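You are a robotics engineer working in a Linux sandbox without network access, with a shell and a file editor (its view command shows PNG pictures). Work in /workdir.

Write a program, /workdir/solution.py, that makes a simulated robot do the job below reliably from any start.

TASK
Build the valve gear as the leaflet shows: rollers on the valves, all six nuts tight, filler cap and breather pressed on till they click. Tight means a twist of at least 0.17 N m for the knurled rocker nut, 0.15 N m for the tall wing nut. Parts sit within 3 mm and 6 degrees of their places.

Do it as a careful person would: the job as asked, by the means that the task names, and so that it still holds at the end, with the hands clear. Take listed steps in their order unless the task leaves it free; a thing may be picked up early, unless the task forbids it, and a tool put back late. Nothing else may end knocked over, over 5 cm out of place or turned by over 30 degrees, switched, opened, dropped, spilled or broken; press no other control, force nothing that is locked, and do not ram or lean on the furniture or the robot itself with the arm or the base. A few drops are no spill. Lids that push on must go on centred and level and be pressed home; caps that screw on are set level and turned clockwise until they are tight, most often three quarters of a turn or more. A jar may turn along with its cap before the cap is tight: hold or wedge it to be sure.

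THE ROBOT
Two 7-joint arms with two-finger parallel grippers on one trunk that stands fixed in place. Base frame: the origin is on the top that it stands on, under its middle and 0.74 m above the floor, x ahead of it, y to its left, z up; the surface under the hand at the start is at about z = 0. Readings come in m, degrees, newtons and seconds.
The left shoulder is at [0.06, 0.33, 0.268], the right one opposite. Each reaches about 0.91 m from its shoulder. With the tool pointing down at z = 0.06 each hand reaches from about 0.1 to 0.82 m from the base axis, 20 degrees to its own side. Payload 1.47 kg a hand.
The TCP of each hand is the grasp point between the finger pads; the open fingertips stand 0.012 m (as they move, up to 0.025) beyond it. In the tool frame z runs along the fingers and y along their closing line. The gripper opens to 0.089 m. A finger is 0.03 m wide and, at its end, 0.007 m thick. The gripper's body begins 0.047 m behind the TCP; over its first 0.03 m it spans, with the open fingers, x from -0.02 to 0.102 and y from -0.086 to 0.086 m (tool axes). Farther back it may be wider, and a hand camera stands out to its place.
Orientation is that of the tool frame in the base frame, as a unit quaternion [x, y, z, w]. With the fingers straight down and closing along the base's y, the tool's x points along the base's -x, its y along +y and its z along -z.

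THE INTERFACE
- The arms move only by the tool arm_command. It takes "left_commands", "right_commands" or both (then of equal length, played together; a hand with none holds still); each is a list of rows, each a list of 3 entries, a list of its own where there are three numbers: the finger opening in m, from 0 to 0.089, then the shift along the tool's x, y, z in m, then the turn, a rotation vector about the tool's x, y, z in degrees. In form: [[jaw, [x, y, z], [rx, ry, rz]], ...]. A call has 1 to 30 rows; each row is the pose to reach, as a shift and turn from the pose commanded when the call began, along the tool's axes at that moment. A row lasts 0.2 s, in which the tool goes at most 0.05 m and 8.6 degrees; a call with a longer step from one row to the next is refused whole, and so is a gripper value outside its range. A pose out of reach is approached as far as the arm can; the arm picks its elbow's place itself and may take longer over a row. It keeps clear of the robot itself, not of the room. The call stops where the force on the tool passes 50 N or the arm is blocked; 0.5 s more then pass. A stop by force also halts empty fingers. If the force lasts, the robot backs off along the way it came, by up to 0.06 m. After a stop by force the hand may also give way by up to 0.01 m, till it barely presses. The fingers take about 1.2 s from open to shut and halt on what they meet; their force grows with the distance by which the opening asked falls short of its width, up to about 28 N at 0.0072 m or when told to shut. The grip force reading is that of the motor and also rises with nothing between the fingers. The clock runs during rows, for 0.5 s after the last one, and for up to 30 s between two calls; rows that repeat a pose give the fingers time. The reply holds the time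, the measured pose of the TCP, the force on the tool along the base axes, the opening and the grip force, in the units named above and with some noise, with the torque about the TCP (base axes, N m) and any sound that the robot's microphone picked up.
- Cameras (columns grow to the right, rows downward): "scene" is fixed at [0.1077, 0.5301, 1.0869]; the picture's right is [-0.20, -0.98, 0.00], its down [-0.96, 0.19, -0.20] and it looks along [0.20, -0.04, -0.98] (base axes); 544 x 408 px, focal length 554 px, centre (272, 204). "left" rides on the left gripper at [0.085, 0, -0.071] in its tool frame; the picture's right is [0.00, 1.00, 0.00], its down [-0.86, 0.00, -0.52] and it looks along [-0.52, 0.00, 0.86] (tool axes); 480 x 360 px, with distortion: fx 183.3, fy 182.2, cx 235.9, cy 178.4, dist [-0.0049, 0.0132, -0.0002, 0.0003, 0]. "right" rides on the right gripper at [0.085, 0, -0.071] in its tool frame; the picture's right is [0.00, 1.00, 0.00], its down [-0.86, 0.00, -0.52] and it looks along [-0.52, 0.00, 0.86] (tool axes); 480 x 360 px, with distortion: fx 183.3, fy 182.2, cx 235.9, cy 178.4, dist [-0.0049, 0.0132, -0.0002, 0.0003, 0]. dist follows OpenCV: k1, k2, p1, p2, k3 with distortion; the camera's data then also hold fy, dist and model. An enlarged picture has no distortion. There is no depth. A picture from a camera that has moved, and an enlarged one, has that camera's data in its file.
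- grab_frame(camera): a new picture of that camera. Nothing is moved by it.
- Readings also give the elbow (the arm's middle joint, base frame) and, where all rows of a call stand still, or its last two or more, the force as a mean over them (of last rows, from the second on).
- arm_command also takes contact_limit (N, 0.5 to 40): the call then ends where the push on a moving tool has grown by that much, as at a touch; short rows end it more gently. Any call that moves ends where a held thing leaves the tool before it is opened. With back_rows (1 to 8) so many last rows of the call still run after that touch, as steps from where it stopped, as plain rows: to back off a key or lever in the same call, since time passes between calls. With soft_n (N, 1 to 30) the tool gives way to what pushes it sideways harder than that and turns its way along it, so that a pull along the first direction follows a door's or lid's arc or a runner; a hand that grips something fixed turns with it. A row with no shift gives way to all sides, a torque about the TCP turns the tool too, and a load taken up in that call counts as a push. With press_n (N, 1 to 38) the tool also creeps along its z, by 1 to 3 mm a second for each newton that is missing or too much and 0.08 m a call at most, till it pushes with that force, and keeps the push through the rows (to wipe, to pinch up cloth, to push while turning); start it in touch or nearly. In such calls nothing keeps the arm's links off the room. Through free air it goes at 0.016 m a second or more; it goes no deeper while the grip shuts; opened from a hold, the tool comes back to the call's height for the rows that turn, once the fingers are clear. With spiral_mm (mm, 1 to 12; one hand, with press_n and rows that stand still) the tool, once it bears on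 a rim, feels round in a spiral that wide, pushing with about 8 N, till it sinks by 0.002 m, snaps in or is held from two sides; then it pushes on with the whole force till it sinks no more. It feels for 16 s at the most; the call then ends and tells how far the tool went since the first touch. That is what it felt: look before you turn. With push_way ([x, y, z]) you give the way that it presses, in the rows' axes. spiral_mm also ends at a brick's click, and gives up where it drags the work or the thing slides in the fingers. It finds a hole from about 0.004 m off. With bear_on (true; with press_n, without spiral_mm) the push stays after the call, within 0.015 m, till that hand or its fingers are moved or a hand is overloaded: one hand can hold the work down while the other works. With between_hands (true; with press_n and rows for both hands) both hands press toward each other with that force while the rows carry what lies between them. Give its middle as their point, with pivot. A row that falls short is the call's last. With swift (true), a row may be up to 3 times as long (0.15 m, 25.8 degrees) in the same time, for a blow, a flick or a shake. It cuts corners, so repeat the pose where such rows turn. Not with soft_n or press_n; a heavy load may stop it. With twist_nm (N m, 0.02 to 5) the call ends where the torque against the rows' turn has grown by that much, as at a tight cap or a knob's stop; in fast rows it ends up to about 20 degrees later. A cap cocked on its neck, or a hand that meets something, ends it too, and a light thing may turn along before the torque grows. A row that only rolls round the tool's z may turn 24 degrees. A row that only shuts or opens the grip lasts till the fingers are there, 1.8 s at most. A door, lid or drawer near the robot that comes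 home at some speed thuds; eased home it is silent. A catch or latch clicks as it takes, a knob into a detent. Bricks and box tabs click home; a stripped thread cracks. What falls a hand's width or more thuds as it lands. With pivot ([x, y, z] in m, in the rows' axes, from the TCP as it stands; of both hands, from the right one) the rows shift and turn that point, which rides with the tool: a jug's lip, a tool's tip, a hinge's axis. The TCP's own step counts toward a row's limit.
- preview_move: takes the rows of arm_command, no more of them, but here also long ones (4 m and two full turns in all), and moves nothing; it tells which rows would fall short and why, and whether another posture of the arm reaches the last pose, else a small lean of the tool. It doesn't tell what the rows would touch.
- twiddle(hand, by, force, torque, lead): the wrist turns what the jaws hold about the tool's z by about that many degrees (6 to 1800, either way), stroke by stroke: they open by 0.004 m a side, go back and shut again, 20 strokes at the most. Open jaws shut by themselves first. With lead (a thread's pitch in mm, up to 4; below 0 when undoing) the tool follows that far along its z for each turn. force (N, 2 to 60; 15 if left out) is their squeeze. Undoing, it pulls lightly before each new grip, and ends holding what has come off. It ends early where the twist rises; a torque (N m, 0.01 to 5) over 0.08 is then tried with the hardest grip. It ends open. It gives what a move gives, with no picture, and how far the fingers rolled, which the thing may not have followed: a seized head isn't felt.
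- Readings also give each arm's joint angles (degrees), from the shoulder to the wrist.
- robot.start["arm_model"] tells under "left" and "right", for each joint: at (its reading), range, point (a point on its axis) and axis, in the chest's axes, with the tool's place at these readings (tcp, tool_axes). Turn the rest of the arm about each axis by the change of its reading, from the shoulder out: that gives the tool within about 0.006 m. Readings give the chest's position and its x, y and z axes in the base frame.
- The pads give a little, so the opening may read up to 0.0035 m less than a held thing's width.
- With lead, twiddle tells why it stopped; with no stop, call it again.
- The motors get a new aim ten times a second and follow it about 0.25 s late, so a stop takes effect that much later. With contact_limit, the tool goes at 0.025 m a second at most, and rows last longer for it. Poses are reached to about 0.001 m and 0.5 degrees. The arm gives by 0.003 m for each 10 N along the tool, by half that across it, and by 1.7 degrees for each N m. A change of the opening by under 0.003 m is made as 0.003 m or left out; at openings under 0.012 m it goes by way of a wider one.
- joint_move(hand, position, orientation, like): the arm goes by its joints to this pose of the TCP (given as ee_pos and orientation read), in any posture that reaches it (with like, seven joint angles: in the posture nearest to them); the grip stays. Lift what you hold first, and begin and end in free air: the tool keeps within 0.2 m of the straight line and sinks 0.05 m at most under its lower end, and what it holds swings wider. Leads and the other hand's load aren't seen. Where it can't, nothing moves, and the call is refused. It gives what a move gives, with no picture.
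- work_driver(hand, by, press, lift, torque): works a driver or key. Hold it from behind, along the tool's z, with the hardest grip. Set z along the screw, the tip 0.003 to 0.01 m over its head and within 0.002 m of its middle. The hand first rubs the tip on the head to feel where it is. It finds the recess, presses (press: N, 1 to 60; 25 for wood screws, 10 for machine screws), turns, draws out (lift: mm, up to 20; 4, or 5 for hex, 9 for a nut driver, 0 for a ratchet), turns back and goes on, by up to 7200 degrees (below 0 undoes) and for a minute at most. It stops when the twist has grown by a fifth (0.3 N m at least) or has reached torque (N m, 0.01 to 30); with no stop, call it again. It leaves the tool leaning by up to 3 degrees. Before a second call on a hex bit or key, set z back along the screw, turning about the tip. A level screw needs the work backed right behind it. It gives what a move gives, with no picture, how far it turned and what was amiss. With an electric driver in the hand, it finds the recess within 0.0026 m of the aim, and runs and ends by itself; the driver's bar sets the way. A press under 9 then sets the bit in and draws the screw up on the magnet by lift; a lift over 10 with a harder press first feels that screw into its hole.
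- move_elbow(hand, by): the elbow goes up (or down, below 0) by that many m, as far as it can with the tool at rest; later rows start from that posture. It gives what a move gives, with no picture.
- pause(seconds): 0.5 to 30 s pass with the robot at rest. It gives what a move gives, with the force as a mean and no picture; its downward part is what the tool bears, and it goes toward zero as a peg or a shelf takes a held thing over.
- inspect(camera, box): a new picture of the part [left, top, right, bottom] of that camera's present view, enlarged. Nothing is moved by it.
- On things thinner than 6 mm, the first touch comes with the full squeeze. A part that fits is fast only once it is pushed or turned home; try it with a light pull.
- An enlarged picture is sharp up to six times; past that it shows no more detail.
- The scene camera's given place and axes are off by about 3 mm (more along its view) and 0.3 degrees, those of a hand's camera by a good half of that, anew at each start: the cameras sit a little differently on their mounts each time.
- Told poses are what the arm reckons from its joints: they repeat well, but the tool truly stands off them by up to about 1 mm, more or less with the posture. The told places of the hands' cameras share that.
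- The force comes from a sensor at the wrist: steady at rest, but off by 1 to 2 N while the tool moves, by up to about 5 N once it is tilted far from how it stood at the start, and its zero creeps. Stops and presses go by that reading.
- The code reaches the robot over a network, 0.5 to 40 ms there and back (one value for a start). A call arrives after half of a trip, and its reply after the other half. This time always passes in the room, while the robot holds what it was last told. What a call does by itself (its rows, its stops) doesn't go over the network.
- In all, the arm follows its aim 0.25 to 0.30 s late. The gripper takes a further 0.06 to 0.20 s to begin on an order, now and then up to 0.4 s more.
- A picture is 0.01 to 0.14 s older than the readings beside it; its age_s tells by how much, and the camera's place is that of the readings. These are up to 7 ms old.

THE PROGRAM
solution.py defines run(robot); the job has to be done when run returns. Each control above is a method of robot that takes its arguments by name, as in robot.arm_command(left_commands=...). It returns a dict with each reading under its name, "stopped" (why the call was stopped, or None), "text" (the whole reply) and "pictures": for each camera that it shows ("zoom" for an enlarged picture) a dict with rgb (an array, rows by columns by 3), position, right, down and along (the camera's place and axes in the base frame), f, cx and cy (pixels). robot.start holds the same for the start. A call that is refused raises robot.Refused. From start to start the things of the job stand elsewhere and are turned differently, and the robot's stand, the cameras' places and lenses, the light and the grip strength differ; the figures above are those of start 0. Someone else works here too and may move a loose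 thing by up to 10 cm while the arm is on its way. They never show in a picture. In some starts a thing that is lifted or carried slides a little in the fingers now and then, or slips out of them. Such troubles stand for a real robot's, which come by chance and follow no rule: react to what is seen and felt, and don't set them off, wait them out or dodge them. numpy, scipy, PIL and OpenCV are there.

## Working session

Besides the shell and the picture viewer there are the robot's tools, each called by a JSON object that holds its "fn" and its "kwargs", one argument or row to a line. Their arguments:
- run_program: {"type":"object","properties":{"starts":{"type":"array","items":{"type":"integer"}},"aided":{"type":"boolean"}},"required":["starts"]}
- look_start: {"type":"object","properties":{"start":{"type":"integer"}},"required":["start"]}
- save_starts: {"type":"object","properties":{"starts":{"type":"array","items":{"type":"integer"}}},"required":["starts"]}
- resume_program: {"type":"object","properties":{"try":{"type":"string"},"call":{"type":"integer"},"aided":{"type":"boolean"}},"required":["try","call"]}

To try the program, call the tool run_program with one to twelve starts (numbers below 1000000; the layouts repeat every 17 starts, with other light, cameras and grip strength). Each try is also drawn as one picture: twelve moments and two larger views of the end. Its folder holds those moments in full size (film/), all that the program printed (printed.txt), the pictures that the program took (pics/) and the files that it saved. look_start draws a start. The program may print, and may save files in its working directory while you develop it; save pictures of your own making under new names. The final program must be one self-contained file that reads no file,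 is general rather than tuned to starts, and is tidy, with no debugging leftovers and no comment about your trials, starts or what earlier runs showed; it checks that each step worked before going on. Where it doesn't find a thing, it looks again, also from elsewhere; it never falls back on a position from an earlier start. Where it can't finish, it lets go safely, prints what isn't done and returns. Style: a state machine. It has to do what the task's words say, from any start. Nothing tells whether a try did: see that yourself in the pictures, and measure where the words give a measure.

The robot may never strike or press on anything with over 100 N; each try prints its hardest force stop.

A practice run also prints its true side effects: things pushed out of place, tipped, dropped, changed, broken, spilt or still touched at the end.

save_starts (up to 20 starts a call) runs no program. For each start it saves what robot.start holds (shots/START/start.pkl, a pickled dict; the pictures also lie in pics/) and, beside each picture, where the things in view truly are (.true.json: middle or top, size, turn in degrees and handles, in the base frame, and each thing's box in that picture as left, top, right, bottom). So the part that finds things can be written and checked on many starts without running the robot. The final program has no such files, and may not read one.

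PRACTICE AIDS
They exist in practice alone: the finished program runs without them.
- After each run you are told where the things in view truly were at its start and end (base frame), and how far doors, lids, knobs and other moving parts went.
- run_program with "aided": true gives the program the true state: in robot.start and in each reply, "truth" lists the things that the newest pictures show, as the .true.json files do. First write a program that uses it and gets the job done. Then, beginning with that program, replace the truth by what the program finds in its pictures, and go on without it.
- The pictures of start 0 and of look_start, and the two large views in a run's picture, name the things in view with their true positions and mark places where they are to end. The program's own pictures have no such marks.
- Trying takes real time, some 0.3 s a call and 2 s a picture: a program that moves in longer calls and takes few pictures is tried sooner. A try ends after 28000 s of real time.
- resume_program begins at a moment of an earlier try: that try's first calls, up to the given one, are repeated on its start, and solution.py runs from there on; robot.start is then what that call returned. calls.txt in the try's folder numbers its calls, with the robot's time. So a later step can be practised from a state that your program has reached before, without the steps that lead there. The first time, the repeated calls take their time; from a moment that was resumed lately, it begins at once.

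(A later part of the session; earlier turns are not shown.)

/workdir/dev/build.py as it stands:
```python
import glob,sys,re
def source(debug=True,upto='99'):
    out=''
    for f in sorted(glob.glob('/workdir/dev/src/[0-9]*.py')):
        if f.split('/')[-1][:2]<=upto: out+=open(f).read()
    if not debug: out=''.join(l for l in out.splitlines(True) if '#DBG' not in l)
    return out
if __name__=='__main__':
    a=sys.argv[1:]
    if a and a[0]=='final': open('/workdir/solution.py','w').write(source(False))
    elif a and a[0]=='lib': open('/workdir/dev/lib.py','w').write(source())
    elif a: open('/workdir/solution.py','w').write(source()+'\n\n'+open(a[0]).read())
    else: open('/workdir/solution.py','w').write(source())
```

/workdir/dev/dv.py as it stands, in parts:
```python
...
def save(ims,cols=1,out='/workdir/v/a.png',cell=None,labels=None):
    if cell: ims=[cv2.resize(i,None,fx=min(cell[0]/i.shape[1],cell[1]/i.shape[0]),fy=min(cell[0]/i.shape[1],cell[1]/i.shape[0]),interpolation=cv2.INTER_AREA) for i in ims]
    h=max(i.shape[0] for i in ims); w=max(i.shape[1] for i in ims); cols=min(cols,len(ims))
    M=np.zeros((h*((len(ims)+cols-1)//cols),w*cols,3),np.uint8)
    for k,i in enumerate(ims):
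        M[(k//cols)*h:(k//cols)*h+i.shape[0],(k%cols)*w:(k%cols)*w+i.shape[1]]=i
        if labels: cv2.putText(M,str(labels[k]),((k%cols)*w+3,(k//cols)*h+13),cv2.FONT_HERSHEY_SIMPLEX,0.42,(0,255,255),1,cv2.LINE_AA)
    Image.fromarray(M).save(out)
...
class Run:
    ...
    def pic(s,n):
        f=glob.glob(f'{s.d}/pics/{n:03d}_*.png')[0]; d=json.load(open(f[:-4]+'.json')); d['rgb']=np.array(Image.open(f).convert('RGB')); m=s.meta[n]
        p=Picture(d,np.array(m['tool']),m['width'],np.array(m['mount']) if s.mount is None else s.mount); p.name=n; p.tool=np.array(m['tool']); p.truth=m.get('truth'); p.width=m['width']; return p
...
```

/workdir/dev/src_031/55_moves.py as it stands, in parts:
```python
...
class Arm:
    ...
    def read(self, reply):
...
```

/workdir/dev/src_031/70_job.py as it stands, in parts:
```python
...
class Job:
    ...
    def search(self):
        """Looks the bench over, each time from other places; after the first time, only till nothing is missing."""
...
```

View /workdir/runs/031_start107/film.png

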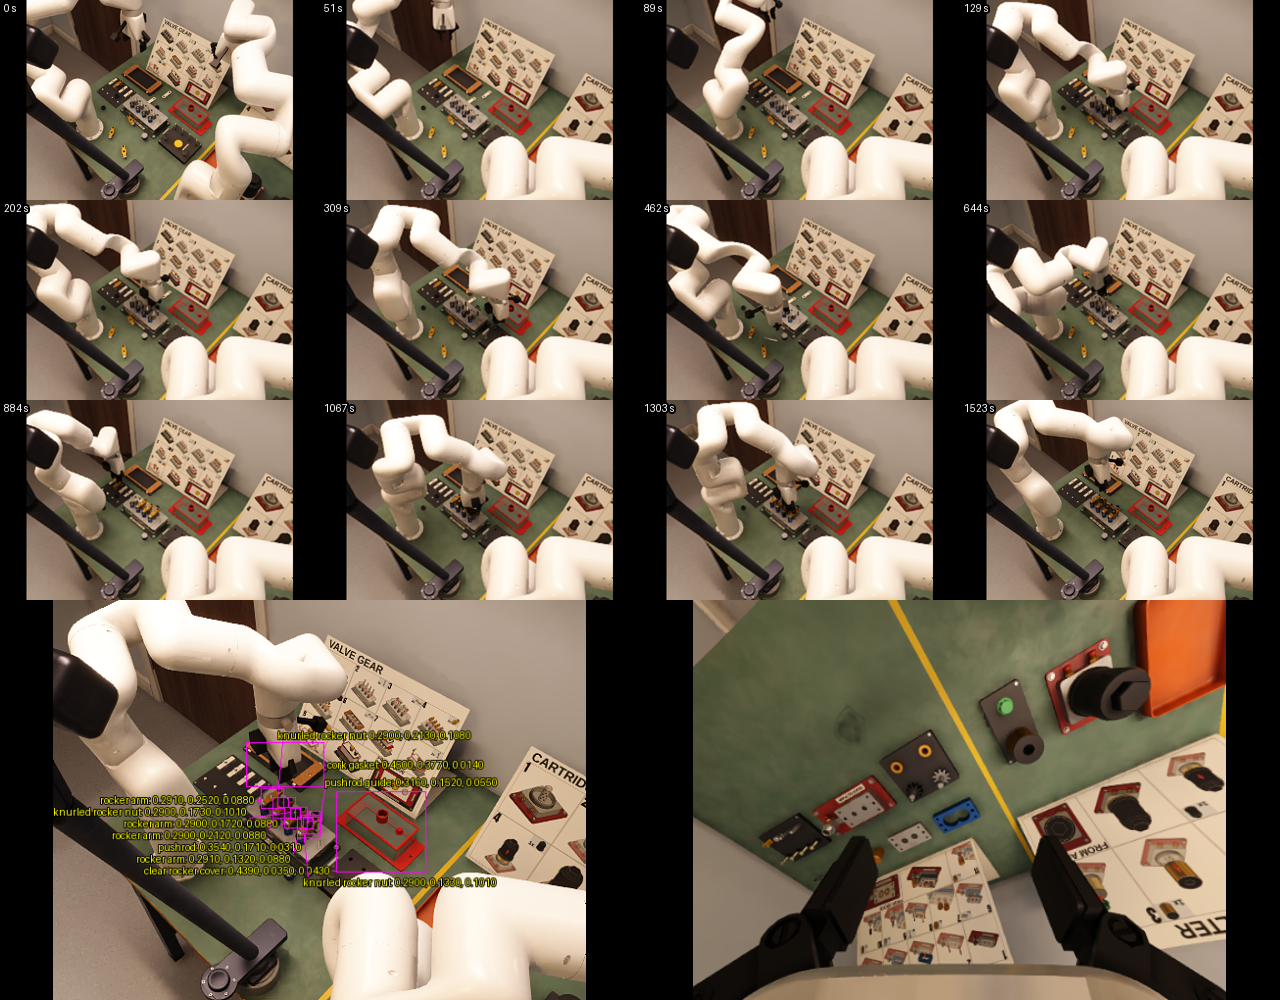

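```bash
cd /workdir; cat dev/dv.py | head -80; cat > /tmp/b.py <<'EOF'
from dv import *
R=Run('031_start107')
ns=[86,110,115,122,130,137,145,189,193,200,208,212]
save([R.pic(n).rgb if hasattr(R.pic(n),'rgb') else R.pic(n).image for n in ns],4,cell=(400,300),labels=[str(n) for n in ns])
EOF
./py /tmp/b.py; sed -n 385,412p runs/031_start107/log.txt | cut -c1-250
```

```text
import sys,json,glob,pickle,time
sys.path.insert(0,'/workdir/dev')
import build
exec(compile(build.source(),'/workdir/dev/lib.py','exec'))
open('/workdir/dev/lib.py','w').write(build.source())
from PIL import Image
np.set_printoptions(precision=4,suppress=True,linewidth=170)
def rundir(run): return glob.glob(f'/workdir/runs/{run:03d}_*')[0]
def raw(run,n):
    f=glob.glob(f'{rundir(run)}/pics/{n:03d}_*.png')[0]
    d=json.load(open(f[:-4]+'.json')); d['rgb']=np.array(Image.open(f).convert('RGB')); return d
def load(run,n,mount=None): return Picture(raw(run,n),mount)
def overlay(p,items,k=2,gain=1,crop=None,others=None):
    im=p.rgb if gain==1 else (255*(p.rgb/255.)**(1/gain)).astype(np.uint8)
    im=cv2.resize(im,None,fx=k,fy=k,interpolation=cv2.INTER_CUBIC); allp=[]
    for j,(s,T) in enumerate(items):
        _,px,n=p.outline(s,T,others); allp.append(px)
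        for u in (px+0.5)*k-0.5: cv2.circle(im,tuple(np.round(u*16).astype(int).tolist()),14,[(0,255,255),(255,0,255),(0,255,0)][j%3],-1,cv2.LINE_AA,4)
    if crop is not None and len(np.vstack(allp)):
        a=np.vstack(allp); lo=np.maximum(0,(a.min(0)-crop)*k).astype(int); hi=((a.max(0)+crop)*k).astype(int); im=im[lo[1]:hi[1],lo[0]:hi[0]]
    return im
def save(ims,cols=1,out='/workdir/v/a.png',cell=None,labels=None):
    if cell: ims=[cv2.resize(i,None,fx=min(cell[0]/i.shape[1],cell[1]/i.shape[0]),fy=min(cell[0]/i.shape[1],cell[1]/i.shape[0]),interpolation=cv2.INTER_AREA) for i in ims]
    h=max(i.shape[0] for i in ims); w=max(i.shape[1] for i in ims); cols=min(cols,len(ims))
    M=np.zeros((h*((len(ims)+cols-1)//cols),w*cols,3),np.uint8)
    for k,i in enumerate(ims):
        M[(k//cols)*h:(k//cols)*h+i.shape[0],(k%cols)*w:(k%cols)*w+i.shape[1]]=i
        if labels: cv2.putText(M,str(labels[k]),((k%cols)*w+3,(k//cols)*h+13),cv2.FONT_HERSHEY_SIMPLEX,0.42,(0,255,255),1,cv2.LINE_AA)
    Image.fromarray(M).save(out)
def say(*a): print(*a)
TR=pickle.load(open('/workdir/dev/truth.pkl','rb'))
class Run:
    def __init__(s,name):
        s.d=f'/workdir/runs/{name}'; s.start=int(name.split('start')[-1]); s.meta={}
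        for l in open(s.d+'/pictures.txt'): m=eval(l); s.meta[m['n']]=m
        s.log=open(s.d+'/log.txt').read().split('\n'); s.mount=None; s.H=shift(*TR[s.start%17]['H'],0)
        if os.path.exists(s.d+'/cal.pkl'): s.H,s.mount=pickle.load(open(s.d+'/cal.pkl','rb'))
    def pic(s,n):
        f=glob.glob(f'{s.d}/pics/{n:03d}_*.png')[0]; d=json.load(open(f[:-4]+'.json')); d['rgb']=np.array(Image.open(f).convert('RGB')); m=s.meta[n]
        p=Picture(d,np.array(m['tool']),m['width'],np.array(m['mount']) if s.mount is None else s.mount); p.name=n; p.tool=np.array(m['tool']); p.truth=m.get('truth'); p.width=m['width']; return p
    def heads(s): return [s.pic(int(l.split()[1])) for l in s.log if l.startswith('head ')]
    def survey(s): return [s.pic(int(l.split()[1])) for l in s.log if l[:1].isdigit()]
    def closes(s,name=''):
        for l in s.log:
            if l.startswith('close') and name in l:
                c=np.array(eval('['+l.split('[')[1])); ns=eval('['+l.split('[')[2]); nm=l[6:l.index('[')-1]
                th=[x for x in s.things() if x['name']==nm and span(x['centre'],c)<0.003]
                yield nm,c,(th[0] if th else None),[s.pic(n) for n in ns]
    def things(s): return pickle.load(open(s.d+'/things.pkl','rb'))
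    def bench(s):
        b=Bench([np.array([0.06,0.33,0]),np.array([0.06,-0.33,0])]); b.station=s.H; b.leaflet=shift(0.24); return b
import os
D13=[f'013_start{s}' for s in (18,19,20,21,22,23,24,25,26,28,30,33)]
DropJob=Job
def job_at(name,pick):
    from resume import states
    d=pick(states(name)); job,_=restore(d)
    for a in (job.arm,job.idle_arm):
        if not hasattr(a.chain,'wall'): a.chain.wall=job.bench.station@WALL
    return job,d
  gripped 0.0224 [ 0.2 -0.1  0.5] [ 0.  -0.4  0.3]
  true 
  hold 674 <(181.0,377.2,55.3) yaw 12.1 tilt 0.2 m92 e0.70 t0.88> [-0.7  0.1  0.1] [-0.   0.1 -0. ] <(180.7,377.2,54.4) yaw 12.2 tilt 2.1 m102 e0.77 t0.90> [-1.   0.2  1. ] [-0.3  2.3 -0. ]
1435 cpu115 FIT 8 knurled nut
  true 
  hold 678 <(289.7,213.4,111.7) yaw -60.3 tilt 0.3 m80 e0.57 t0.93> [-0.2  0.2  0.4] [0.  0.1 0. ] <(289.8,214.6,109.9) yaw -60.4 tilt 1.4 m91 e0.64 t0.95> [-1.4  0.1  2.2] [0.2 1.6 0.1]
  head <(289.6,192.8,-0.4) yaw -0.1 tilt 0.0 m346 e0.55 t0.74> [-0.3  0.3 -0.4] error 0.5
  lowered to 8.0 [0.1 0.2 0.8] [0.0, 0.0, 0.0] stopped in row 8 (left hand): the force 
1447 cpu116 FASTEN 8 knurled nut
  twiddle (291.3,212.3,132.1) yaw -17.2 tilt 0.3v 6.3 263.0 the arm has no room for the strokes  0.0228
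TROUBLE FASTEN the knurled nut does not get tight
1490 cpu116 RECOVER 8 knurled nut
1492 cpu116 CHOOSE 8 knurled nut
1492 cpu116 MEASURE 8 knurled nut
view failed no clear way leads there
view failed no clear way leads there
view failed no clear way leads there
view failed no clear way leads there
TROUBLE MEASURE the camera cannot be brought there
1492 cpu117 RECOVER 8 knurled nut
1492 cpu117 CHOOSE 8 knurled nut
1492 cpu117 MEASURE 8 knurled nut
view failed no clear way leads there
view failed no clear way leads there
view failed no clear way leads there
view failed no clear way leads there
TROUBLE MEASURE the camera cannot be brought there
1492 cpu118 RECOVER 8 knurled nut
```

```bash
cd /workdir; cat dev/src/30_tables.py
```

```text
# ---------------------------------------------------------------- the things of the job (millimetres)
# A part's frame has its origin in the middle of its underside and z up as it is fitted.
# The station's frame is the head's: on the bench under its middle, the pushrods towards +x.

VALVES = (-60, -20, 20, 60)
END_STUDS = (-96, 96)
NUT_PITCH, NUT_THREAD, WING_PITCH = 1.25 * MM, 8 * MM, 1.0 * MM

ROD = Shape([drum(0, 0, 7.8, (0, 69), "steel")])
GUIDE = Shape([slab(0, 0, 16, 58, (0, 10), "cream", 4.2)],
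              [(0, y, z, 9, side) for y in (-20, 20) for z, side in ((0, -1), (10, 1))])
ROCKER = Shape([block((-21, 30.5), (-7.5, 7.5), (6.2, 16), "gold", 2.5),
                *(block((-9.5, 9.5), (s * 7.5, s * 10.2), (0, 16), "gold") for s in (-1, 1)),
                *(block((-29.5, -21), (s * 4.5, s * 7.5), (6.8, 15.3), "gold") for s in (-1, 1)),
                moved(shift(-25 * MM, 0, 11 * MM) @ turn(X, 90), drum(0, 0, 10, (-4.3, 4.3), "steel")),
                drum(25, 0, 8.2, (16, 19), "black")],
               [(0, 0, 16, 8.6, 1), (0, 0, 6.2, 8.6, -1)])
NUT = Shape([drum(0, 0, 22, (4, 14.8), "black"), drum(0, 0, 13.5, (0, 4), "black")],
            [(0, 0, 14.8, 9.3, 1), (0, 0, 0, 9, -1)], 1.2)
GASKET = Shape([*(block((s * 38.8, s * 47), (-76, 76), (0, 4), "cork") for s in (-1, 1)),
                *(block((-47, 47), (s * 76, s * 106), (0, 4), "cork") for s in (-1, 1))],
               [(0, y, z, 7, side) for y in END_STUDS for z, side in ((0, -1), (4, 1))], 2.5)
COVER = Shape([*(block((-47, 47), (s * 76.3, s * 106), (0, 4.4), "red") for s in (-1, 1)),
               *(block((s * 39.5, s * 47), (-76.3, 76.3), (0, 4.4), "red") for s in (-1, 1)),
               slab(0, 0, 84, 158, (5, 62), "clear"),
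               *(block((s * 38, s * 43), (-79.8, 79.8), (59, 61.3), "red") for s in (-1, 1)),
               *(block((-38, 38), (s * 74.5, s * 79.8), (59, 61.3), "red") for s in (-1, 1)),
               drum(0, 0, 27.6, (63, 84.3), "red"),
               drum(0, -52, 19.7, (62, 64), "red"), drum(0, -52, 11.6, (64, 74.2), "red")],
              [(0, y, 4.4, 7, 1) for y in END_STUDS] + [(0, 0, 84.3, 20, 1)], 2.5)
WING_NUT = Shape([drum(0, 0, 14, (0, 22.5), "steel"), drum(0, 0, 9.8, (22.5, 65), "steel"),
                  slab(0, 0, 37.5, 7.7, (65, 77), "steel", 2.5)])
CAP = Shape([drum(0, 0, 37.4, (1.5, 14.7), "yellow"), drum(0, 0, 34, (0, 1.5), "yellow")], [(0, 0, 0, 28, -1)])
BREATHER = Shape([drum(0, 0, 18.2, (0, 12), "black"), drum(0, 0, 27, (12, 28.4), "blue"),
                  drum(0, 0, 28.4, (28.4, 30.4), "steel"), drum(0, 0, 23.8, (32, 32.5), "steel")])

HEAD = Shape([slab(0, 0, 125, 233, (0, 5.5), "dark", 6), slab(0, 0, 96, 214, (5.5, 42.5), "dark", 8),
              slab(0, 0, 96, 214, (42.5, 50), "cream", 8),
              *(slab(0, y, 14.7, 14.7, (50, 83.8), "steel") for y in VALVES),
              *(drum(0, y, 8, (83.8, 106), "steel") for y in VALVES),
              *(drum(-25, y, 19.3, (50, 77), "blue") for y in VALVES),
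              *(drum(-25, y, 21, (77, 79), "black") for y in VALVES),
              *(drum(-25, y, 6.5, (79, 83.2), "steel") for y in VALVES),
              *(drum(0, y, 5.6, (50, 74.3), "steel") for y in END_STUDS)],
             [(25, y, 50, 8.4, 1) for y in VALVES], 2.5)
HOLDER = Shape([slab(0, -222, 124, 156, (0, 22), "dark", 4)], step=3)
TRAY = Shape([slab(5.5, 221.7, 139, 155.5, (0, 4), "dark", 4),
              *(slab(37.2, 222 + y, 53.7, 14.2, (4, 13.7), "cream") for y in VALVES),
              *(drum(37.2, 222 + y, 6.2, (13.7, 21), "steel") for y in VALVES),
              *(drum(-34, 222 + y, 6.2, (4, 11), "steel") for y in VALVES)], step=2.5)
RACK = Shape([slab(160.2, 185, 107.5, 223.5, (0, 4), "dark", 4),
              *(slab(160.2, 186 + y, 104.5, 10.5, (4, 11.5), "cream") for y in (-86, 86)),
              *(drum(160.2, 186 + y, 5.2, (4, 18), "steel") for y in END_STUDS)], step=2.5)
STATION = Shape(HEAD.list + HOLDER.list + TRAY.list, step=4)
LEAFLET = Shape([moved(turn(Y, 25), block((0, 6), (-219, 219), heights, "cream"))
                 for heights in ((0, 30), (30, 60), (60, 110), (110, 190), (190, 310))], step=10)
NEIGHBOURS = Shape([block((-70, 230), (-1100, -350), (0, 60), "dark"),
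                    *(moved(shift(0.235, -0.72) @ turn(Y, 25), block((0, 6), (-380, 380), heights, "cream"))
                      for heights in ((0, 110), (110, 310)))], step=15)
BENCH_TOP = ((-0.34, -0.322), (0.36, 0.353))  # the corners (m) of this station's share of the bench
WALL = shift(0.41)


@dataclass(eq=False)
class Grip:
    """Where the pads can pinch a part (mm): the middle of the closing line, the width there, the turns that take y
    to that line, and how far the fingertips may reach past it. A grip that costs 1 only serves to move the part."""
    middle: tuple
    width: float
    ways: list
    depth: float
    cost: float = 0.0


@dataclass(eq=False)
class Kind:
    """A kind of part and how it is fitted."""
    name: str
    shape: Shape
    tint: str
    seats: list  # where such parts are fitted, in the station's frame
    entry: float  # how high above its seat it meets the rim of its hole or the tip of its stud
    grips: list
    rests: list  # the ways it can lie
    leans: tuple  # by how many degrees it may lean on something
    twins: tuple = ()  # turns that leave it as it was
    is_round: bool = False
    homes: list = field(default_factory=list)  # where such parts stand ready, if they have a stand
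    slant: float = 0.0  # how far the tool may lean from the part's axis while fitting it
    fall: float = 0.0  # how far above its seat the fingers have to let go
    rolls: tuple = (0,)  # by how many degrees it may tip between the pads
    leeway: int = 0  # the gap (mm) that the open fingers keep from other things at the seat
    plain: float = 0.5  # the share of its edges that show when it is there
    plain_fallen: float = 0.5  # the same when it lies on its side
    fastening: str = ""
    torque: float = 0.0

    @property
    def is_small(self):
        return self.shape.reach < 0.05

    @property
    def spins(self):
        """Whether it may be fitted turned any way about its own axis."""
        return self.is_round or self.torque > 0


def places(x, ys, z):
    return [shift(x * MM, y * MM, z * MM) for y in ys]


UPRIGHT, ON_SIDE, OTHER_SIDE, OVERTURNED = (turn(X, a) for a in (0, 90, -90, 180))
HALF_TURN = turn(Z, 180)
ANY_WAY, EITHER_WAY = [UPRIGHT, ON_SIDE, OVERTURNED], (HALF_TURN, OVERTURNED, HALF_TURN @ OVERTURNED)
ALL_ROUND = [turn(Z, a) for a in range(0, 360, 15)]
ACROSS_X, ACROSS_Y, ACROSS_Z = ALL_ROUND[6::12], ALL_ROUND[::12], [ON_SIDE, OTHER_SIDE]

RODS = Kind("pushrod", ROD, "steel", places(25, VALVES, 14.5), 0.0355,
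            [Grip((0, 0, z), 7.8, ALL_ROUND, 7) for z in (62, 7)] + [Grip((0, 0, 34.5), 69, ACROSS_Z, 3.5, 1)],
            [ON_SIDE], (10, 20), (OVERTURNED,), True,
            homes=places(36, (-281, -241, -201, -161), 4.5), slant=57, plain=0.35, plain_fallen=0.58)
GUIDES = Kind("pushrod guide", GUIDE, "cream", places(25, (-40, 40), 50), 0.034,
              [Grip((0, 0, 5), 58, ACROSS_Y, 3), Grip((0, 0, 5), 16, ACROSS_X, 3, 0.5),
               Grip((0, 0, 5), 10, ACROSS_Z, 6, 1)], [UPRIGHT, turn(Y, 90)], (18,), EITHER_WAY, slant=23)
ROCKERS = Kind("rocker", ROCKER, "gold", places(0, VALVES, 77.8), 0.0232,
               [Grip((0, 0, 10), 20.4, ACROSS_Y, 6), Grip((0.5, 0, 11), 60, ACROSS_X, 7, 1),
                Grip((0, 0, 11), 15, ACROSS_Y, 7, 1), Grip((0, 0, 8), 16, ACROSS_Z, 7, 1)],
               ANY_WAY + [OTHER_SIDE], (18,), slant=34)
NUTS = Kind("knurled nut", NUT, "black", places(0, VALVES, 94), 0.013,
            [Grip((0, 0, 9.5), 22, ALL_ROUND, 3.5), Grip((0, 0, 7.4), 14.8, ACROSS_Z, 7, 1)],
            ANY_WAY, (20, 40), is_round=True, fastening="twiddle", torque=0.17)
GASKETS = Kind("gasket", GASKET, "cork", places(0, [0], 50), 0.025,
               [Grip((x, 0, 2), 8.2, ACROSS_X, 3) for x in (-42.9, 42.9)], [UPRIGHT], (8, 20), EITHER_WAY,
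               fall=0.016, rolls=(0, -6, 6, -13, 13, -21, 21), leeway=-2, plain=0.47)
COVERS = Kind("cover", COVER, "red", places(0, [0], 54), 0.021,
              [Grip((0, 0, 76), 27.6, ALL_ROUND, 8)], [UPRIGHT], (8,), slant=12, plain=0.4)
WING_NUTS = Kind("wing nut", WING_NUT, "steel", places(0, END_STUDS, 58.4), 0.0166,
                 [Grip((0, 0, 73), 7.7, ACROSS_Y, 7), Grip((0, 0, 40), 9.8, ALL_ROUND, 7, 1),
                  Grip((0, 0, 14), 14, ALL_ROUND, 7, 1), Grip((0, 0, 38.5), 77, ACROSS_Z, 5, 1)],
                 [UPRIGHT, ON_SIDE], (10, 20), (HALF_TURN,), homes=places(-36, (-276, -166), 22),
                 plain=0.35, plain_fallen=0.48, fastening="strokes", torque=0.15)
BREATHERS = Kind("breather", BREATHER, "cream", places(0, [-52], 118.4), 0.011,
                 [Grip((0, 0, 23), 27, ALL_ROUND, 8), Grip((0, 0, 16.25), 32.5, ACROSS_Z, 7, 1)],
                 ANY_WAY, (15, 30), is_round=True, fastening="press")
CAPS = Kind("filler cap", CAP, "yellow", places(0, [0], 130.4), 0.009,
            [Grip((0, 0, 8.5), 37.4, ALL_ROUND, 5), Grip((0, 0, 7.75), 15.5, ACROSS_Z, 9, 1)],
            ANY_WAY, (15,), is_round=True, fastening="press")
LEAFLET_ORDER = (RODS, GUIDES, ROCKERS, NUTS, GASKETS, COVERS, WING_NUTS, BREATHERS, CAPS)


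# ---------------------------------------------------------------- the gripper (tool frame)

CAMERA = pose((0.085, 0, -0.071), spin(Y * -31.2) @ spin(Z * 90))
WIDEST = 0.089


def fingertip(opening):
    """How far the fingertips stand beyond the TCP."""
    return np.sqrt(0.055 ** 2 - (opening / 2 - 0.009) ** 2) - 0.03


def strut(a, b, width, thickness):
    """A link of the gripper between two points (y, z)."""
    (ya, za), (yb, zb) = a, b
    lean = np.degrees(np.arctan2(ya - yb, zb - za))
    return moved(shift(0, ya * MM, za * MM) @ turn(X, lean),
                 slab(0, 0, width, thickness, (-4, span(a, b) + 4), "black"))


@lru_cache(maxsize=None)
def gripper(opening_mm, shut_to_mm=None):
    """The gripper's solids; with shut_to_mm, all that its fingers sweep while they shut that far."""
    half, inner = opening_mm / 2, (opening_mm if shut_to_mm is None else shut_to_mm) / 2
    tip = fingertip(2 * inner * MM) / MM
    solids = [block((-24, 35), (-54, 54), (-150, -46), "steel"), block((-58, -24), (-35, 35), (-150, -78), "black"),
              drum(0, 0, 90, (-290, -150), "steel"), block((66, 103), (-20, 20), (-112, -54), "clear"),
              block((35, 70), (-20, 20), (-150, -95), "clear")]
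    for s in (-1, 1):
        solids += [block((-15, 15), (s * inner, s * (half + 7)), (tip - 38, tip), "black"),
                   block((-8, 8), (s * (half + 7), s * (half + 13.5)), (tip - 45, tip - 10), "black"),
                   strut((s * (half + 8), tip - 44), (s * (half + 44), tip - 68), 22, 16),
                   strut((s * (half + 8), tip - 44), (s * 20, -68), 26, 12)]
    return Solids.of(solids)


@lru_cache(maxsize=None)
def gripper_points(opening_mm, shut_to_mm):
    """Points (as columns) all over the gripper as it shuts, closest together on the fingers."""
    solids, points = gripper(opening_mm, shut_to_mm), []
    for frame, half in zip(solids.frames, solids.half):
        behind = max(0.0, -frame[2, 3] - 0.01)
        half = half + min(0.1 * behind, 2 * MM)
        ranges = [np.linspace(-h, h, 2 + int(2 * h / (4 * MM + 0.05 * behind))) for h in half]
        grid = np.stack(np.meshgrid(*ranges), -1).reshape(-1, 3)
        points.append(carry(frame, grid[(np.abs(grid) == half).any(1)]))
    points = np.vstack(points)
    return columns(points[solids.distance(points) < 8 * MM])
```

View /workdir/v/a.png

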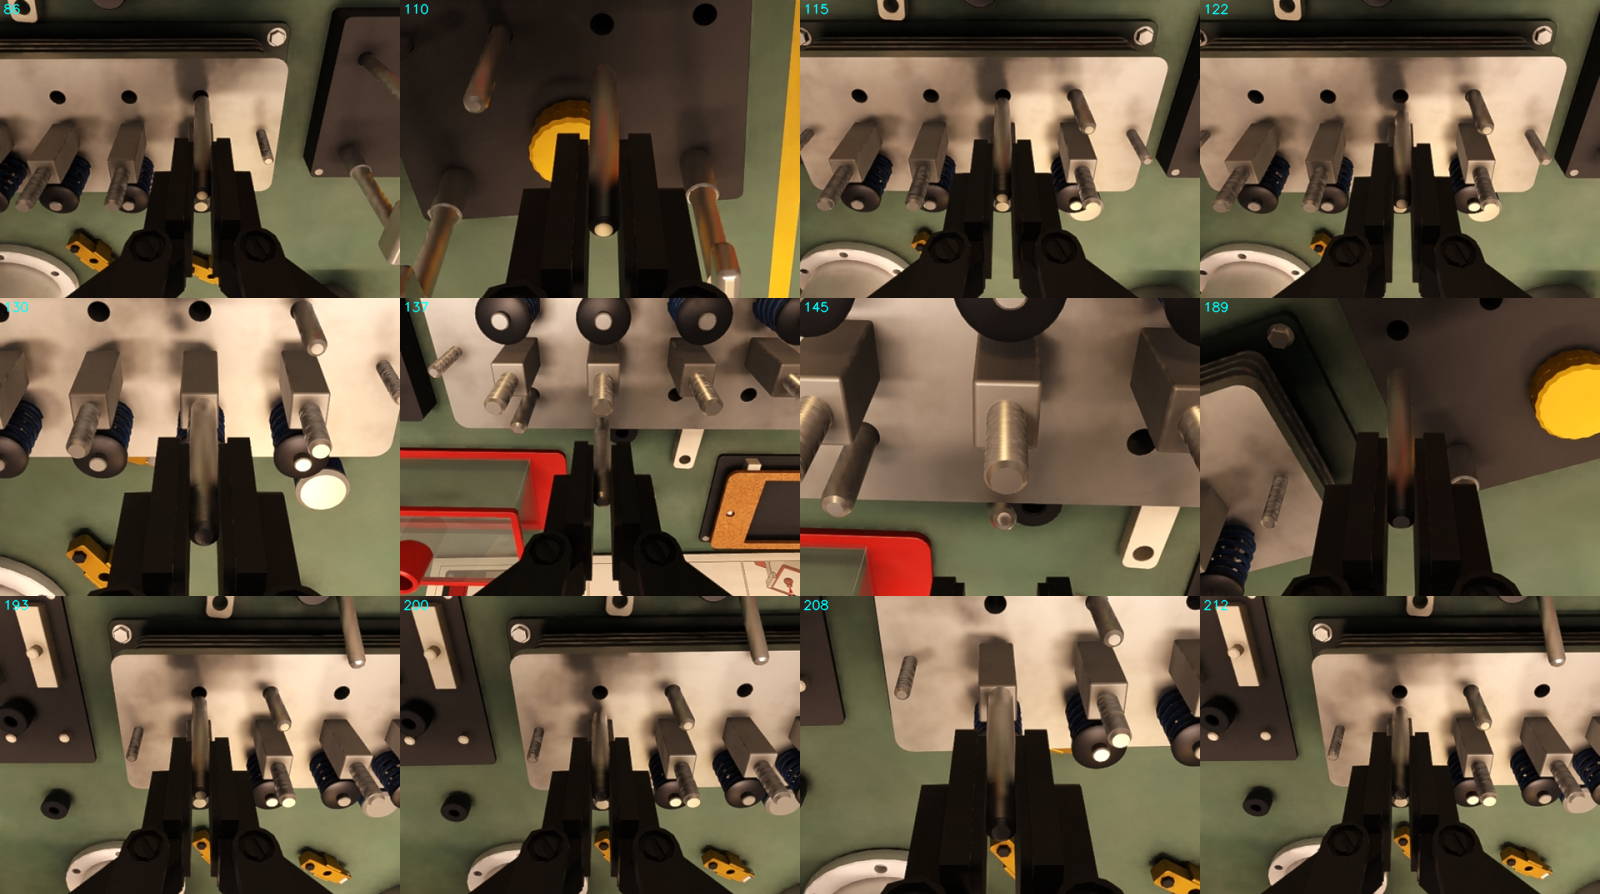

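```bash
cd /workdir; cat > /tmp/b.py <<'EOF'
import glob,re
for d in sorted(glob.glob('runs/02[2456]_*')+glob.glob('runs/03[01]_*')):
    L=open(d+'/log.txt').read().split('\n'); out=[]; cur=None
    for l in L:
        m=re.match(r'\d+ cpu\d+ (\w+) (\d+) (.*)',l)
        if m: cur=(m[1],m[3]); continue
        if cur and cur[1]=='pushrod':
            if 'lowered to' in l: out.append(l.split()[2])
            if 'spiral' in l: out.append('s'+l.split()[2])
            if l.startswith('  check'): out.append('e'+re.search(r' e(0\.\d+)',l)[1][1:]+' |')
    print(d[5:],' '.join(out))
EOF
python3 /tmp/b.py
```

```text
022_start34 e.66 | e.72 | e.71 | e.72 |
022_start35 e.65 | e.67 | e.69 | e.64 |
022_start36 e.64 | e.65 | e.69 | e.73 |
022_start37 e.70 | e.67 | e.64 | e.46 |
022_start38 e.57 | e.69 | e.73 | e.65 |
022_start39 e.57 | e.63 | e.61 | e.63 |
022_start40 e.64 | e.60 | e.59 | e.43 |
022_start41 e.68 | e.71 | e.64 | e.61 |
022_start42 e.71 | e.70 | e.61 | e.63 |
022_start43 e.57 | e.65 | e.69 | e.68 |
022_start44 e.56 | e.65 | e.64 | e.58 |
022_start45 e.66 | e.64 | e.60 | e.63 |
024_start52 e.73 | s-2.5 e.70 | e.74 | e.73 |
024_start53 e.59 | e.67 | e.66 | e.63 |
024_start55 e.58 | e.66 | s-0.6 e.70 |
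024_start56 e.64 | e.68 | e.56 |
024_start57 e.63 | e.63 | e.68 | e.68 |
024_start59 e.66 | e.62 | e.60 | e.68 |
024_start62 e.59 | s0.1 e.67 | s-0.3 e.51 | e.73 |
024_start63 e.50 | e.53 | e.66 | e.65 |
024_start64 e.53 | e.64 | e.65 | s-1.3 e.61 |
024_start65 e.76 | e.76 | e.72 | e.70 |
024_start66 e.69 |
024_start67 e.66 | e.64 | e.64 | e.61 |
025_start68 e.54 | e.54 | e.52 | e.53 |
025_start69 e.57 | e.67 | e.66 | e.57 |
025_start70 e.60 | s-3.9 e.61 | e.56 |
025_start71 e.63 | e.55 | e.66 | e.74 |
025_start72 e.71 | e.69 | e.64 | s6.7 s6.5 s6.2 s5.7 e.78 |
025_start73 e.57 | e.65 | e.43 |
025_start75 e.68 | e.68 | e.68 | e.64 |
025_start76 e.67 | s0.9 e.64 | e.67 | e.69 |
025_start77 e.73 | e.70 | e.65 | e.68 |
025_start78 e.56 | e.59 | e.60 |
025_start81 e.66 | e.68 | e.67 | e.71 |
025_start84 e.69 | e.68 | e.61 |
026_start85 e.55 | e.65 | e.52 | e.66 |
026_start86 e.69 | e.64 | e.66 | e.60 |
026_start87 e.59 | e.66 | e.58 | e.64 |
026_start88 e.64 | e.59 | e.65 | e.69 |
026_start89 e.64 | e.58 | e.53 | e.61 |
026_start90 e.67 | e.66 | e.63 | e.68 |
026_start91 e.65 | e.66 | e.63 | e.68 |
026_start92 e.66 | e.66 | e.65 | e.68 |
030_start100 -1.7 e.68 | -2.6 e.69 | -0.4 e.68 | -0.6 e.71 |
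030_start93 -0.5 e.58 | -1.2 e.63 | -0.5 e.59 | -0.7 e.65 |
030_start94 -0.9 e.65 | 0.3 e.68 | -1.7 e.63 | -2.0 e.72 |
030_start95 -2.1 e.61 | -2.7 e.65 | -1.9 e.67 | -1.9 e.56 |
030_start96 -1.8 e.66 | -1.5 e.73 | -1.5 e.54 | -0.2 e.64 |
030_start97 -0.2 e.74 | -0.6 e.65 | -1.2 e.65 | -1.1 e.65 |
030_start98 -1.2 e.69 | -1.0 e.65 | -1.4 e.66 | -0.9 e.71 |
030_start99 -2.0 e.64 | -1.2 e.69 | -1.2 e.65 | -1.4 e.62 |
031_start101 0.4 e.66 | -0.2 e.66 | -1.4 e.52 | -1.4 e.59 |
031_start102 -2.0 e.71 | -0.8 e.66 | -1.1 e.56 | -1.1 e.65 |
031_start103 -0.4 e.64 | -1.4 e.61 | -1.6 e.68 | -1.5 e.69 |
031_start104 -1.0 e.62 | 0.7 e.70 | -1.5 e.54 | -1.5 e.67 |
031_start105 -0.1 e.67 | -1.4 e.68 | -0.2 e.63 | 0.0 e.57 |
031_start106 -1.0 e.68 | -0.5 e.67 | -0.3 e.70 |
031_start107 0.3 e.69 | 35.3 s32.9 33.1 s30.7 31.6 s-15.3 e.31 | -0.8 e.67 | 35.7 s33.2 33.1 s31.1 31.7 s29.5 29.5 s27.6 2.1 s0.4 e.79 |
031_start108 -0.0 e.67 | -0.6 e.56 | -0.6 e.65 | -1.7 e.71 |
```

```bash
cd /workdir; cat dev/src/40_vision.py
```

```text
# ---------------------------------------------------------------- pictures

class Picture:
    """A picture of the hand camera, with the tool's pose and opening; `mount` corrects the told camera frame."""

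    def __init__(self, data, tool, width, mount):
        self.rgb = np.asarray(data["rgb"], np.uint8)
        u, _, vt = np.linalg.svd(np.array([data["right"], data["down"], data["along"]], float).T)
        self.told = pose(carry(tool, CAMERA[:3, 3]), u @ vt)
        self.T, self.hand = self.told @ mount, gripper(round(width / MM)).at(tool)
        self.f = np.array([data["f"], data.get("fy", data["f"])], float)
        self.middle = np.array([data["cx"], data["cy"]], float) - 0.5
        self.dist = data.get("dist")
        self.size, self.spreads = np.array(self.rgb.shape[1::-1]), {}

    @property
    def eye(self):
        return self.T[:3, 3]

    def project(self, points):
        v = (np.asarray(points) - self.eye) @ self.T[:3, :3]
        xy = v[..., :2] / np.maximum(v[..., 2:], 1e-3)
        if self.dist is not None:
            r2 = np.minimum((xy ** 2).sum(-1, keepdims=True), 4.0)
            xy = xy * (1 + r2 * (self.dist[0] + r2 * self.dist[1]))
        return xy * self.f + self.middle

    def on_level(self, pixels, height):
        """The points at that height which some pixels show."""
        rays = np.insert((pixels - self.middle) / self.f, 2, 1, axis=-1) @ self.T[:3, :3].T
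        return self.eye + rays * (height - self.eye[2]) / np.minimum(rays[..., 2:], -0.05)

    @property
    def pixels(self):
        return np.dstack(np.meshgrid(*map(np.arange, self.size)))

    def inside(self, pixels, border=3):
        return ((pixels >= border) & (pixels <= self.size - 1 - border)).all(-1)

    def scale(self, point):
        """Pixels to the metre at that point."""
        return self.f[0] / max((point - self.eye) @ self.T[:3, 2], 0.02)

    def blockers(self, others):
        return self.hand if others is None else others + self.hand

    @cached_property
    def tones(self):
        """The picture on a logarithmic scale, on which edges count alike in light and in shade."""
        return np.log(cv2.GaussianBlur(self.rgb.astype(np.float32), (0, 0), 0.9) + 18)

    @cached_property
    def tints(self):
        """How well each pixel suits each colour, from 0 to 1; colours are judged against the bench's green."""
        r, g, b = cv2.split(np.log(cv2.GaussianBlur(self.rgb.astype(np.float32), (0, 0), 1.0) + 8))
        hues = np.dstack([r - g, g - b, (r + g + b) / 3])
        bare = (r - g < 0.06) & (g - b > 0.15) & (g - b < 0.5) & (2 * g - r - b > 0.24) & (g > 3.8)
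        hues = hues - (np.median(hues[bare], 0) if bare.sum() > 3000 else BENCH_GREEN)
        local = cv2.blur(cv2.blur(np.dstack([hues * bare[..., None], bare]), (61, 61)), (61, 61))
        warm, yellow, light = cv2.split(hues - local[..., :3] / (local[..., 3:] + 0.03))
        green = (ramp(yellow - warm, -0.22, -0.12) * ramp(yellow, 0.22, 0.12) * ramp(light, -1.4, -1.0)
                 * ramp(light, 0.4, 0.25))
        grey = (1 - green) * ramp(yellow, 0.25, 0.1) * ramp(warm, 0.5, 0.35)
        golden = ramp(yellow, 0.12, 0.25) * ramp(yellow - 1.3 * warm, -0.05, 0.1)
        dark, bright = grey * ramp(light, 0.3, 0.1), ramp(light, 0.15, 0.3)
        return {"green": green, "steel": grey, "dark": dark, "black": dark, "cream": grey * ramp(light, -0.1, 0.2),
                "gold": np.maximum(golden, 0.35 + 0.5 * bright - 0.35 * dark), "yellow": golden,
                "blue": grey * ramp(yellow, 0.1, -0.35), "red": ramp(warm - yellow, 0.3, 0.6),
                "cork": ramp(warm, 0.17, 0.27) * ramp(yellow - 0.45 * warm, -0.12, 0.0) * (1 - golden)}

    @cached_property
    def ridges(self):
        """Thin lines along the edges, as two channels that hold twice the edge's direction."""
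        gx, gy = (cv2.Sobel(self.tones, cv2.CV_32F, dx, 1 - dx, scale=0.125) for dx in (1, 0))
        xx, yy, xy = (gx * gx).sum(2), (gy * gy).sum(2), (gx * gy).sum(2)
        power, way = xx + yy, 0.5 * np.arctan2(2 * xy, xx - yy)
        here, across = self.pixels, np.dstack([np.cos(way), np.sin(way)])
        crest = (power >= sample(power, here + across)) & (power > sample(power, here - across))
        weight = crest * np.abs(across).max(2) / (power + EDGE_CONTRAST ** 2)
        return np.dstack([(xx - yy) * weight, 2 * xy * weight]).astype(np.float32)

    def spread_ridges(self, sigma):
        sigma = max(0.8, round(sigma * 2) / 2)
        if sigma not in self.spreads:
            blurred = cv2.GaussianBlur(self.ridges, (0, 0), sigma) * np.float32(2.6 * sigma)
            self.spreads[sigma] = blurred / np.maximum(1, np.linalg.norm(blurred, axis=2, keepdims=True))
        return self.spreads[sigma]

    def outline(self, shape, T, others=None):
        """The shape's visible edge points, their pixels and the edges' normals in the picture."""
        points, tangents = shape.edges_seen(T, self.eye, self.blockers(others))
        pixels = self.project(points)
        along = self.project(points + 0.1 * MM * tangents) - pixels
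        keep = self.inside(pixels) & (np.linalg.norm(along, axis=1) > 0.02 * MM * self.scale(T[:3, 3]))
        return points[keep], pixels[keep], unit(along[keep]) @ np.array([[0, 1], [-1, 0]])

    def edges_across(self, pixels, normals, tolerance):
        """For each pixel, the offset along its normal of the likeliest edge, and a weight from 0 to 1."""
        n = int(np.clip(np.ceil(2.5 * tolerance) + 2, 4, 30))
        offsets = np.arange(-n, n + 1) * max(1.0, 2.5 * tolerance / (n - 2))
        line = pixels[:, None] + offsets[:, None] * normals[:, None]
        aside = 1.5 * normals[:, None, ::-1] * (1, -1)
        left, middle, right = (sample(self.tones, line + k * aside) for k in (-1, 0, 1))
        profile = (left + middle + right) / 3
        across = np.linalg.norm(profile[:, 2:] - profile[:, :-2], axis=2) / (offsets[2] - offsets[0])
        along = np.linalg.norm(right - left, axis=2)[:, 2:-2] / 3
        before, peak, after = across[:, :-2], across[:, 1:-1], across[:, 2:]
        where = offsets[2:-2] + (offsets[1] - offsets[0]) * np.clip(
            0.5 * (before - after) / np.minimum(before - 2 * peak + after, -1e-9), -0.5, 0.5)
        strength = (peak >= before) & (peak > after)
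        strength = strength * peak ** 2 / (peak ** 2 + EDGE_CONTRAST ** 2 + 3 * along ** 2)
        merit = strength * (peak + 1e-9) ** 0.25 * np.exp(-0.5 * (where / tolerance) ** 2)
        best = np.arange(len(pixels)), merit.argmax(1)
        return where[best], strength[best] * np.exp(-0.5 * (where[best] / tolerance) ** 2)


EDGE_CONTRAST = 0.04
BENCH_GREEN = np.float32([-0.03, 0.31, 4.7])


def ramp(value, zero, one):
    return np.clip((value - zero) / (one - zero), 0, 1)


def sample(image, pixels):
    at = np.asarray(pixels, np.float32)
    return cv2.remap(image, at[..., 0], at[..., 1], cv2.INTER_LINEAR, borderMode=cv2.BORDER_REPLICATE)


# ---------------------------------------------------------------- fitting a shape to pictures

def edge_equations(picture, shape, T, others, tolerance):
    """Normal equations for a small move of the shape about its centre."""
    centre = carry(T, shape.centre)
    points, pixels, normals = picture.outline(shape, T, others)
    if len(points) < 6:
        return np.zeros((6, 6)), np.zeros(6)
    scale = picture.scale(centre)
    offsets, weights = picture.edges_across(pixels, normals, max(tolerance * scale, 0.9))
    slope = np.stack([((picture.project(points + 1e-5 * a) - pixels) * normals).sum(1) for a in (X, Y, Z)], 1) / 1e-5
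    J = np.hstack([slope, np.cross(points - centre, slope)])
    noise = max(0.5, 0.2 * MM * scale) ** 2 * max(1.0, len(points) / 40)
    return (J.T * weights) @ J / noise, (J.T * weights) @ offsets / noise


def stiffness(slack, axes=np.eye(3)):
    """The weight of a belief that a pose is right to within slack (3 lengths in mm, 3 angles) along some axes."""
    B = np.kron(np.eye(2), axes[:3, :3])
    return B @ np.diag(1 / np.append(np.array(slack[:3]) * MM, np.radians(slack[3:])) ** 2) @ B.T


def difference(T, start, shape):
    return np.append(carry(T, shape.centre) - carry(start, shape.centre), np.radians(spin_of(T @ inverse(start))))


def refine(pictures, shape, T, belief, others=None, prior=None, tolerances=(1.5, 1.0, 0.7, 0.5, 0.35, 0.35)):
    """Moves the shape from T till its edges lie on those in the pictures, looking ever less far (mm) for them."""
    prior = T if prior is None else prior
    for tolerance in tolerances:
        A, b = (sum(v) for v in zip(*(edge_equations(p, shape, T, others, tolerance * MM) for p in pictures)))
        T = nudge(T, np.linalg.solve(A + belief, b - belief @ difference(T, prior, shape)), carry(T, shape.centre))
    return T


def box_of_shifts(reach, step, axes=np.eye(3)):
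    """A grid of shifts out to reach (three lengths, mm) along some axes."""
    ranges = [np.arange(-int(r / step), int(r / step) + 1) * step * MM for r in reach]
    return np.stack(np.meshgrid(*ranges), -1).reshape(-1, 3) @ axes[:3, :3].T


STAY = np.zeros((1, 3))


def edge_lengths(pixels, normals, every, width):
    """The length of edge (pixels) that every so many points stand for; edges that coincide are counted once."""
    at = (pixels / width).astype(np.float32)
    ways = np.column_stack([normals[:, 0] ** 2 - normals[:, 1] ** 2, 2 * normals[:, 0] * normals[:, 1]]).astype(np.float32)
    apart = (at[::every] ** 2).sum(1)[:, None] + (at ** 2).sum(1) - 2 * at[::every] @ at.T
    crowd = (np.maximum(0, 1 - apart) * np.maximum(0, ways[::every] @ ways.T)).sum(1)
    return every * width * 4 / 3 / crowd, ways[::every]


def edge_scores(picture, shape, T, shifts, blur, others):
    """For each shift of the shape, the length of its edges that lie on the picture's; and the length in view."""
    centre = carry(T, shape.centre)
    _, pixels, normals = picture.outline(shape, T, others)
    if not len(pixels):
        return np.zeros(len(shifts)), 0
    every, scale = max(1, len(pixels) // 140), picture.scale(centre)
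    lengths, ways = edge_lengths(pixels, normals, every, max(1.4 * shape.step, 1.6 * blur) * scale)
    moves = picture.project(centre + shifts) - picture.project(centre)
    found = sample(picture.spread_ridges(blur * scale), moves[:, None] + pixels[::every])
    return found.reshape(len(shifts), -1) @ (ways * lengths[:, None]).ravel() / scale, lengths.sum() / scale


def edges_found(picture, shape, T, others):
    """The length of the shape's edges that lie closely on the picture's, and the length in view."""
    _, pixels, normals = picture.outline(shape, T, others)
    if not len(pixels):
        return 0.0, 0.0
    scale = picture.scale(carry(T, shape.centre))
    lengths = edge_lengths(pixels, normals, 1, 1.4 * shape.step * scale)[0] / scale
    return picture.edges_across(pixels, normals, max(0.9, 0.5 * MM * scale))[1] @ lengths, lengths.sum()


def tint_scores(picture, shape, T, shifts, others):
    """For each shift of the shape, the area of its skin that has the right colour; and the area in view."""
    centre = carry(T, shape.centre)
    points, colours, weights = shape.skin_seen(T, picture.eye, picture.blockers(others))
    pixels = picture.project(points)
    weights = weights * picture.inside(pixels) * (1.4 * shape.step) ** 2
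    every = max(1, len(points) // (100 if len(shifts) > 1 else 2000))
    moves, scores = picture.project(centre + shifts) - picture.project(centre), np.zeros(len(shifts))
    for colour in set(colours[::every]):
        which = np.nonzero(colours[::every] == colour)[0] * every
        scores += sample(picture.tints[colour], moves[:, None] + pixels[which]) @ weights[which]
    return scores * weights.sum() / max(weights[::every].sum(), 1e-12), weights.sum()


def merit(edges, length, tint, area):
    """How much a shape explains of a picture, in millimetres of edge."""
    return (edges - 0.25 * length) / MM + 0.25 * (tint - 0.5 * area) / MM ** 2


def merits(pictures, shape, T, shifts, blur, others):
    return sum(merit(*edge_scores(p, shape, T, shifts, blur * MM, others), *tint_scores(p, shape, T, shifts, others))
               for p in pictures)


def slide(pictures, shape, T, shifts, blur, others=None):
    """T moved by whichever of the shifts suits the edges best."""
    scores = sum(edge_scores(p, shape, T, shifts, blur * MM, others)[0] for p in pictures)
    return pose(shifts[np.argmax(scores)]) @ T


def calibrate(pictures, station):
    """Fits the head's pose and the error in the camera's mounting to pictures of the head from several sides."""
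    prior = shift(*station[:2, 3]) @ turn(Z, yaw_of(station))
    A, b = np.zeros((12, 12)), np.zeros(12)
    A[:6, :6], A[6:, 6:] = stiffness((50, 50, 0.5, 0.15, 0.15, 5)), stiffness((1.7, 1.7, 1.7, 0.2, 0.2, 0.2))
    for picture in pictures:
        T = slide([picture], HEAD, station, box_of_shifts((7, 7, 0), 1), 1.2)
        T = refine([picture], HEAD, T, stiffness((5, 5, 3, 0.3, 0.3, 1)))
        measured = edge_equations(picture, HEAD, T, None, 0.4 * MM)[0]
        weight = np.linalg.inv(np.linalg.inv(measured + np.eye(6)) + np.linalg.inv(stiffness((0.6,) * 3 + (0.1,) * 3)))
        R, arm = picture.told[:3, :3], carry(T, HEAD.centre) - picture.eye
        J = np.hstack([np.eye(6), -np.block([[R, np.cross(R.T, arm).T], [np.zeros((3, 3)), R]])])
        A, b = A + J.T @ weight @ J, b + J.T @ weight @ difference(T, prior, HEAD)
        say('  head view', picture.name, show(T))  #DBG
    answer = np.linalg.solve(A, b)
    return nudge(prior, answer[:6], carry(prior, HEAD.centre)), nudge(pose(), answer[6:], np.zeros(3))
```

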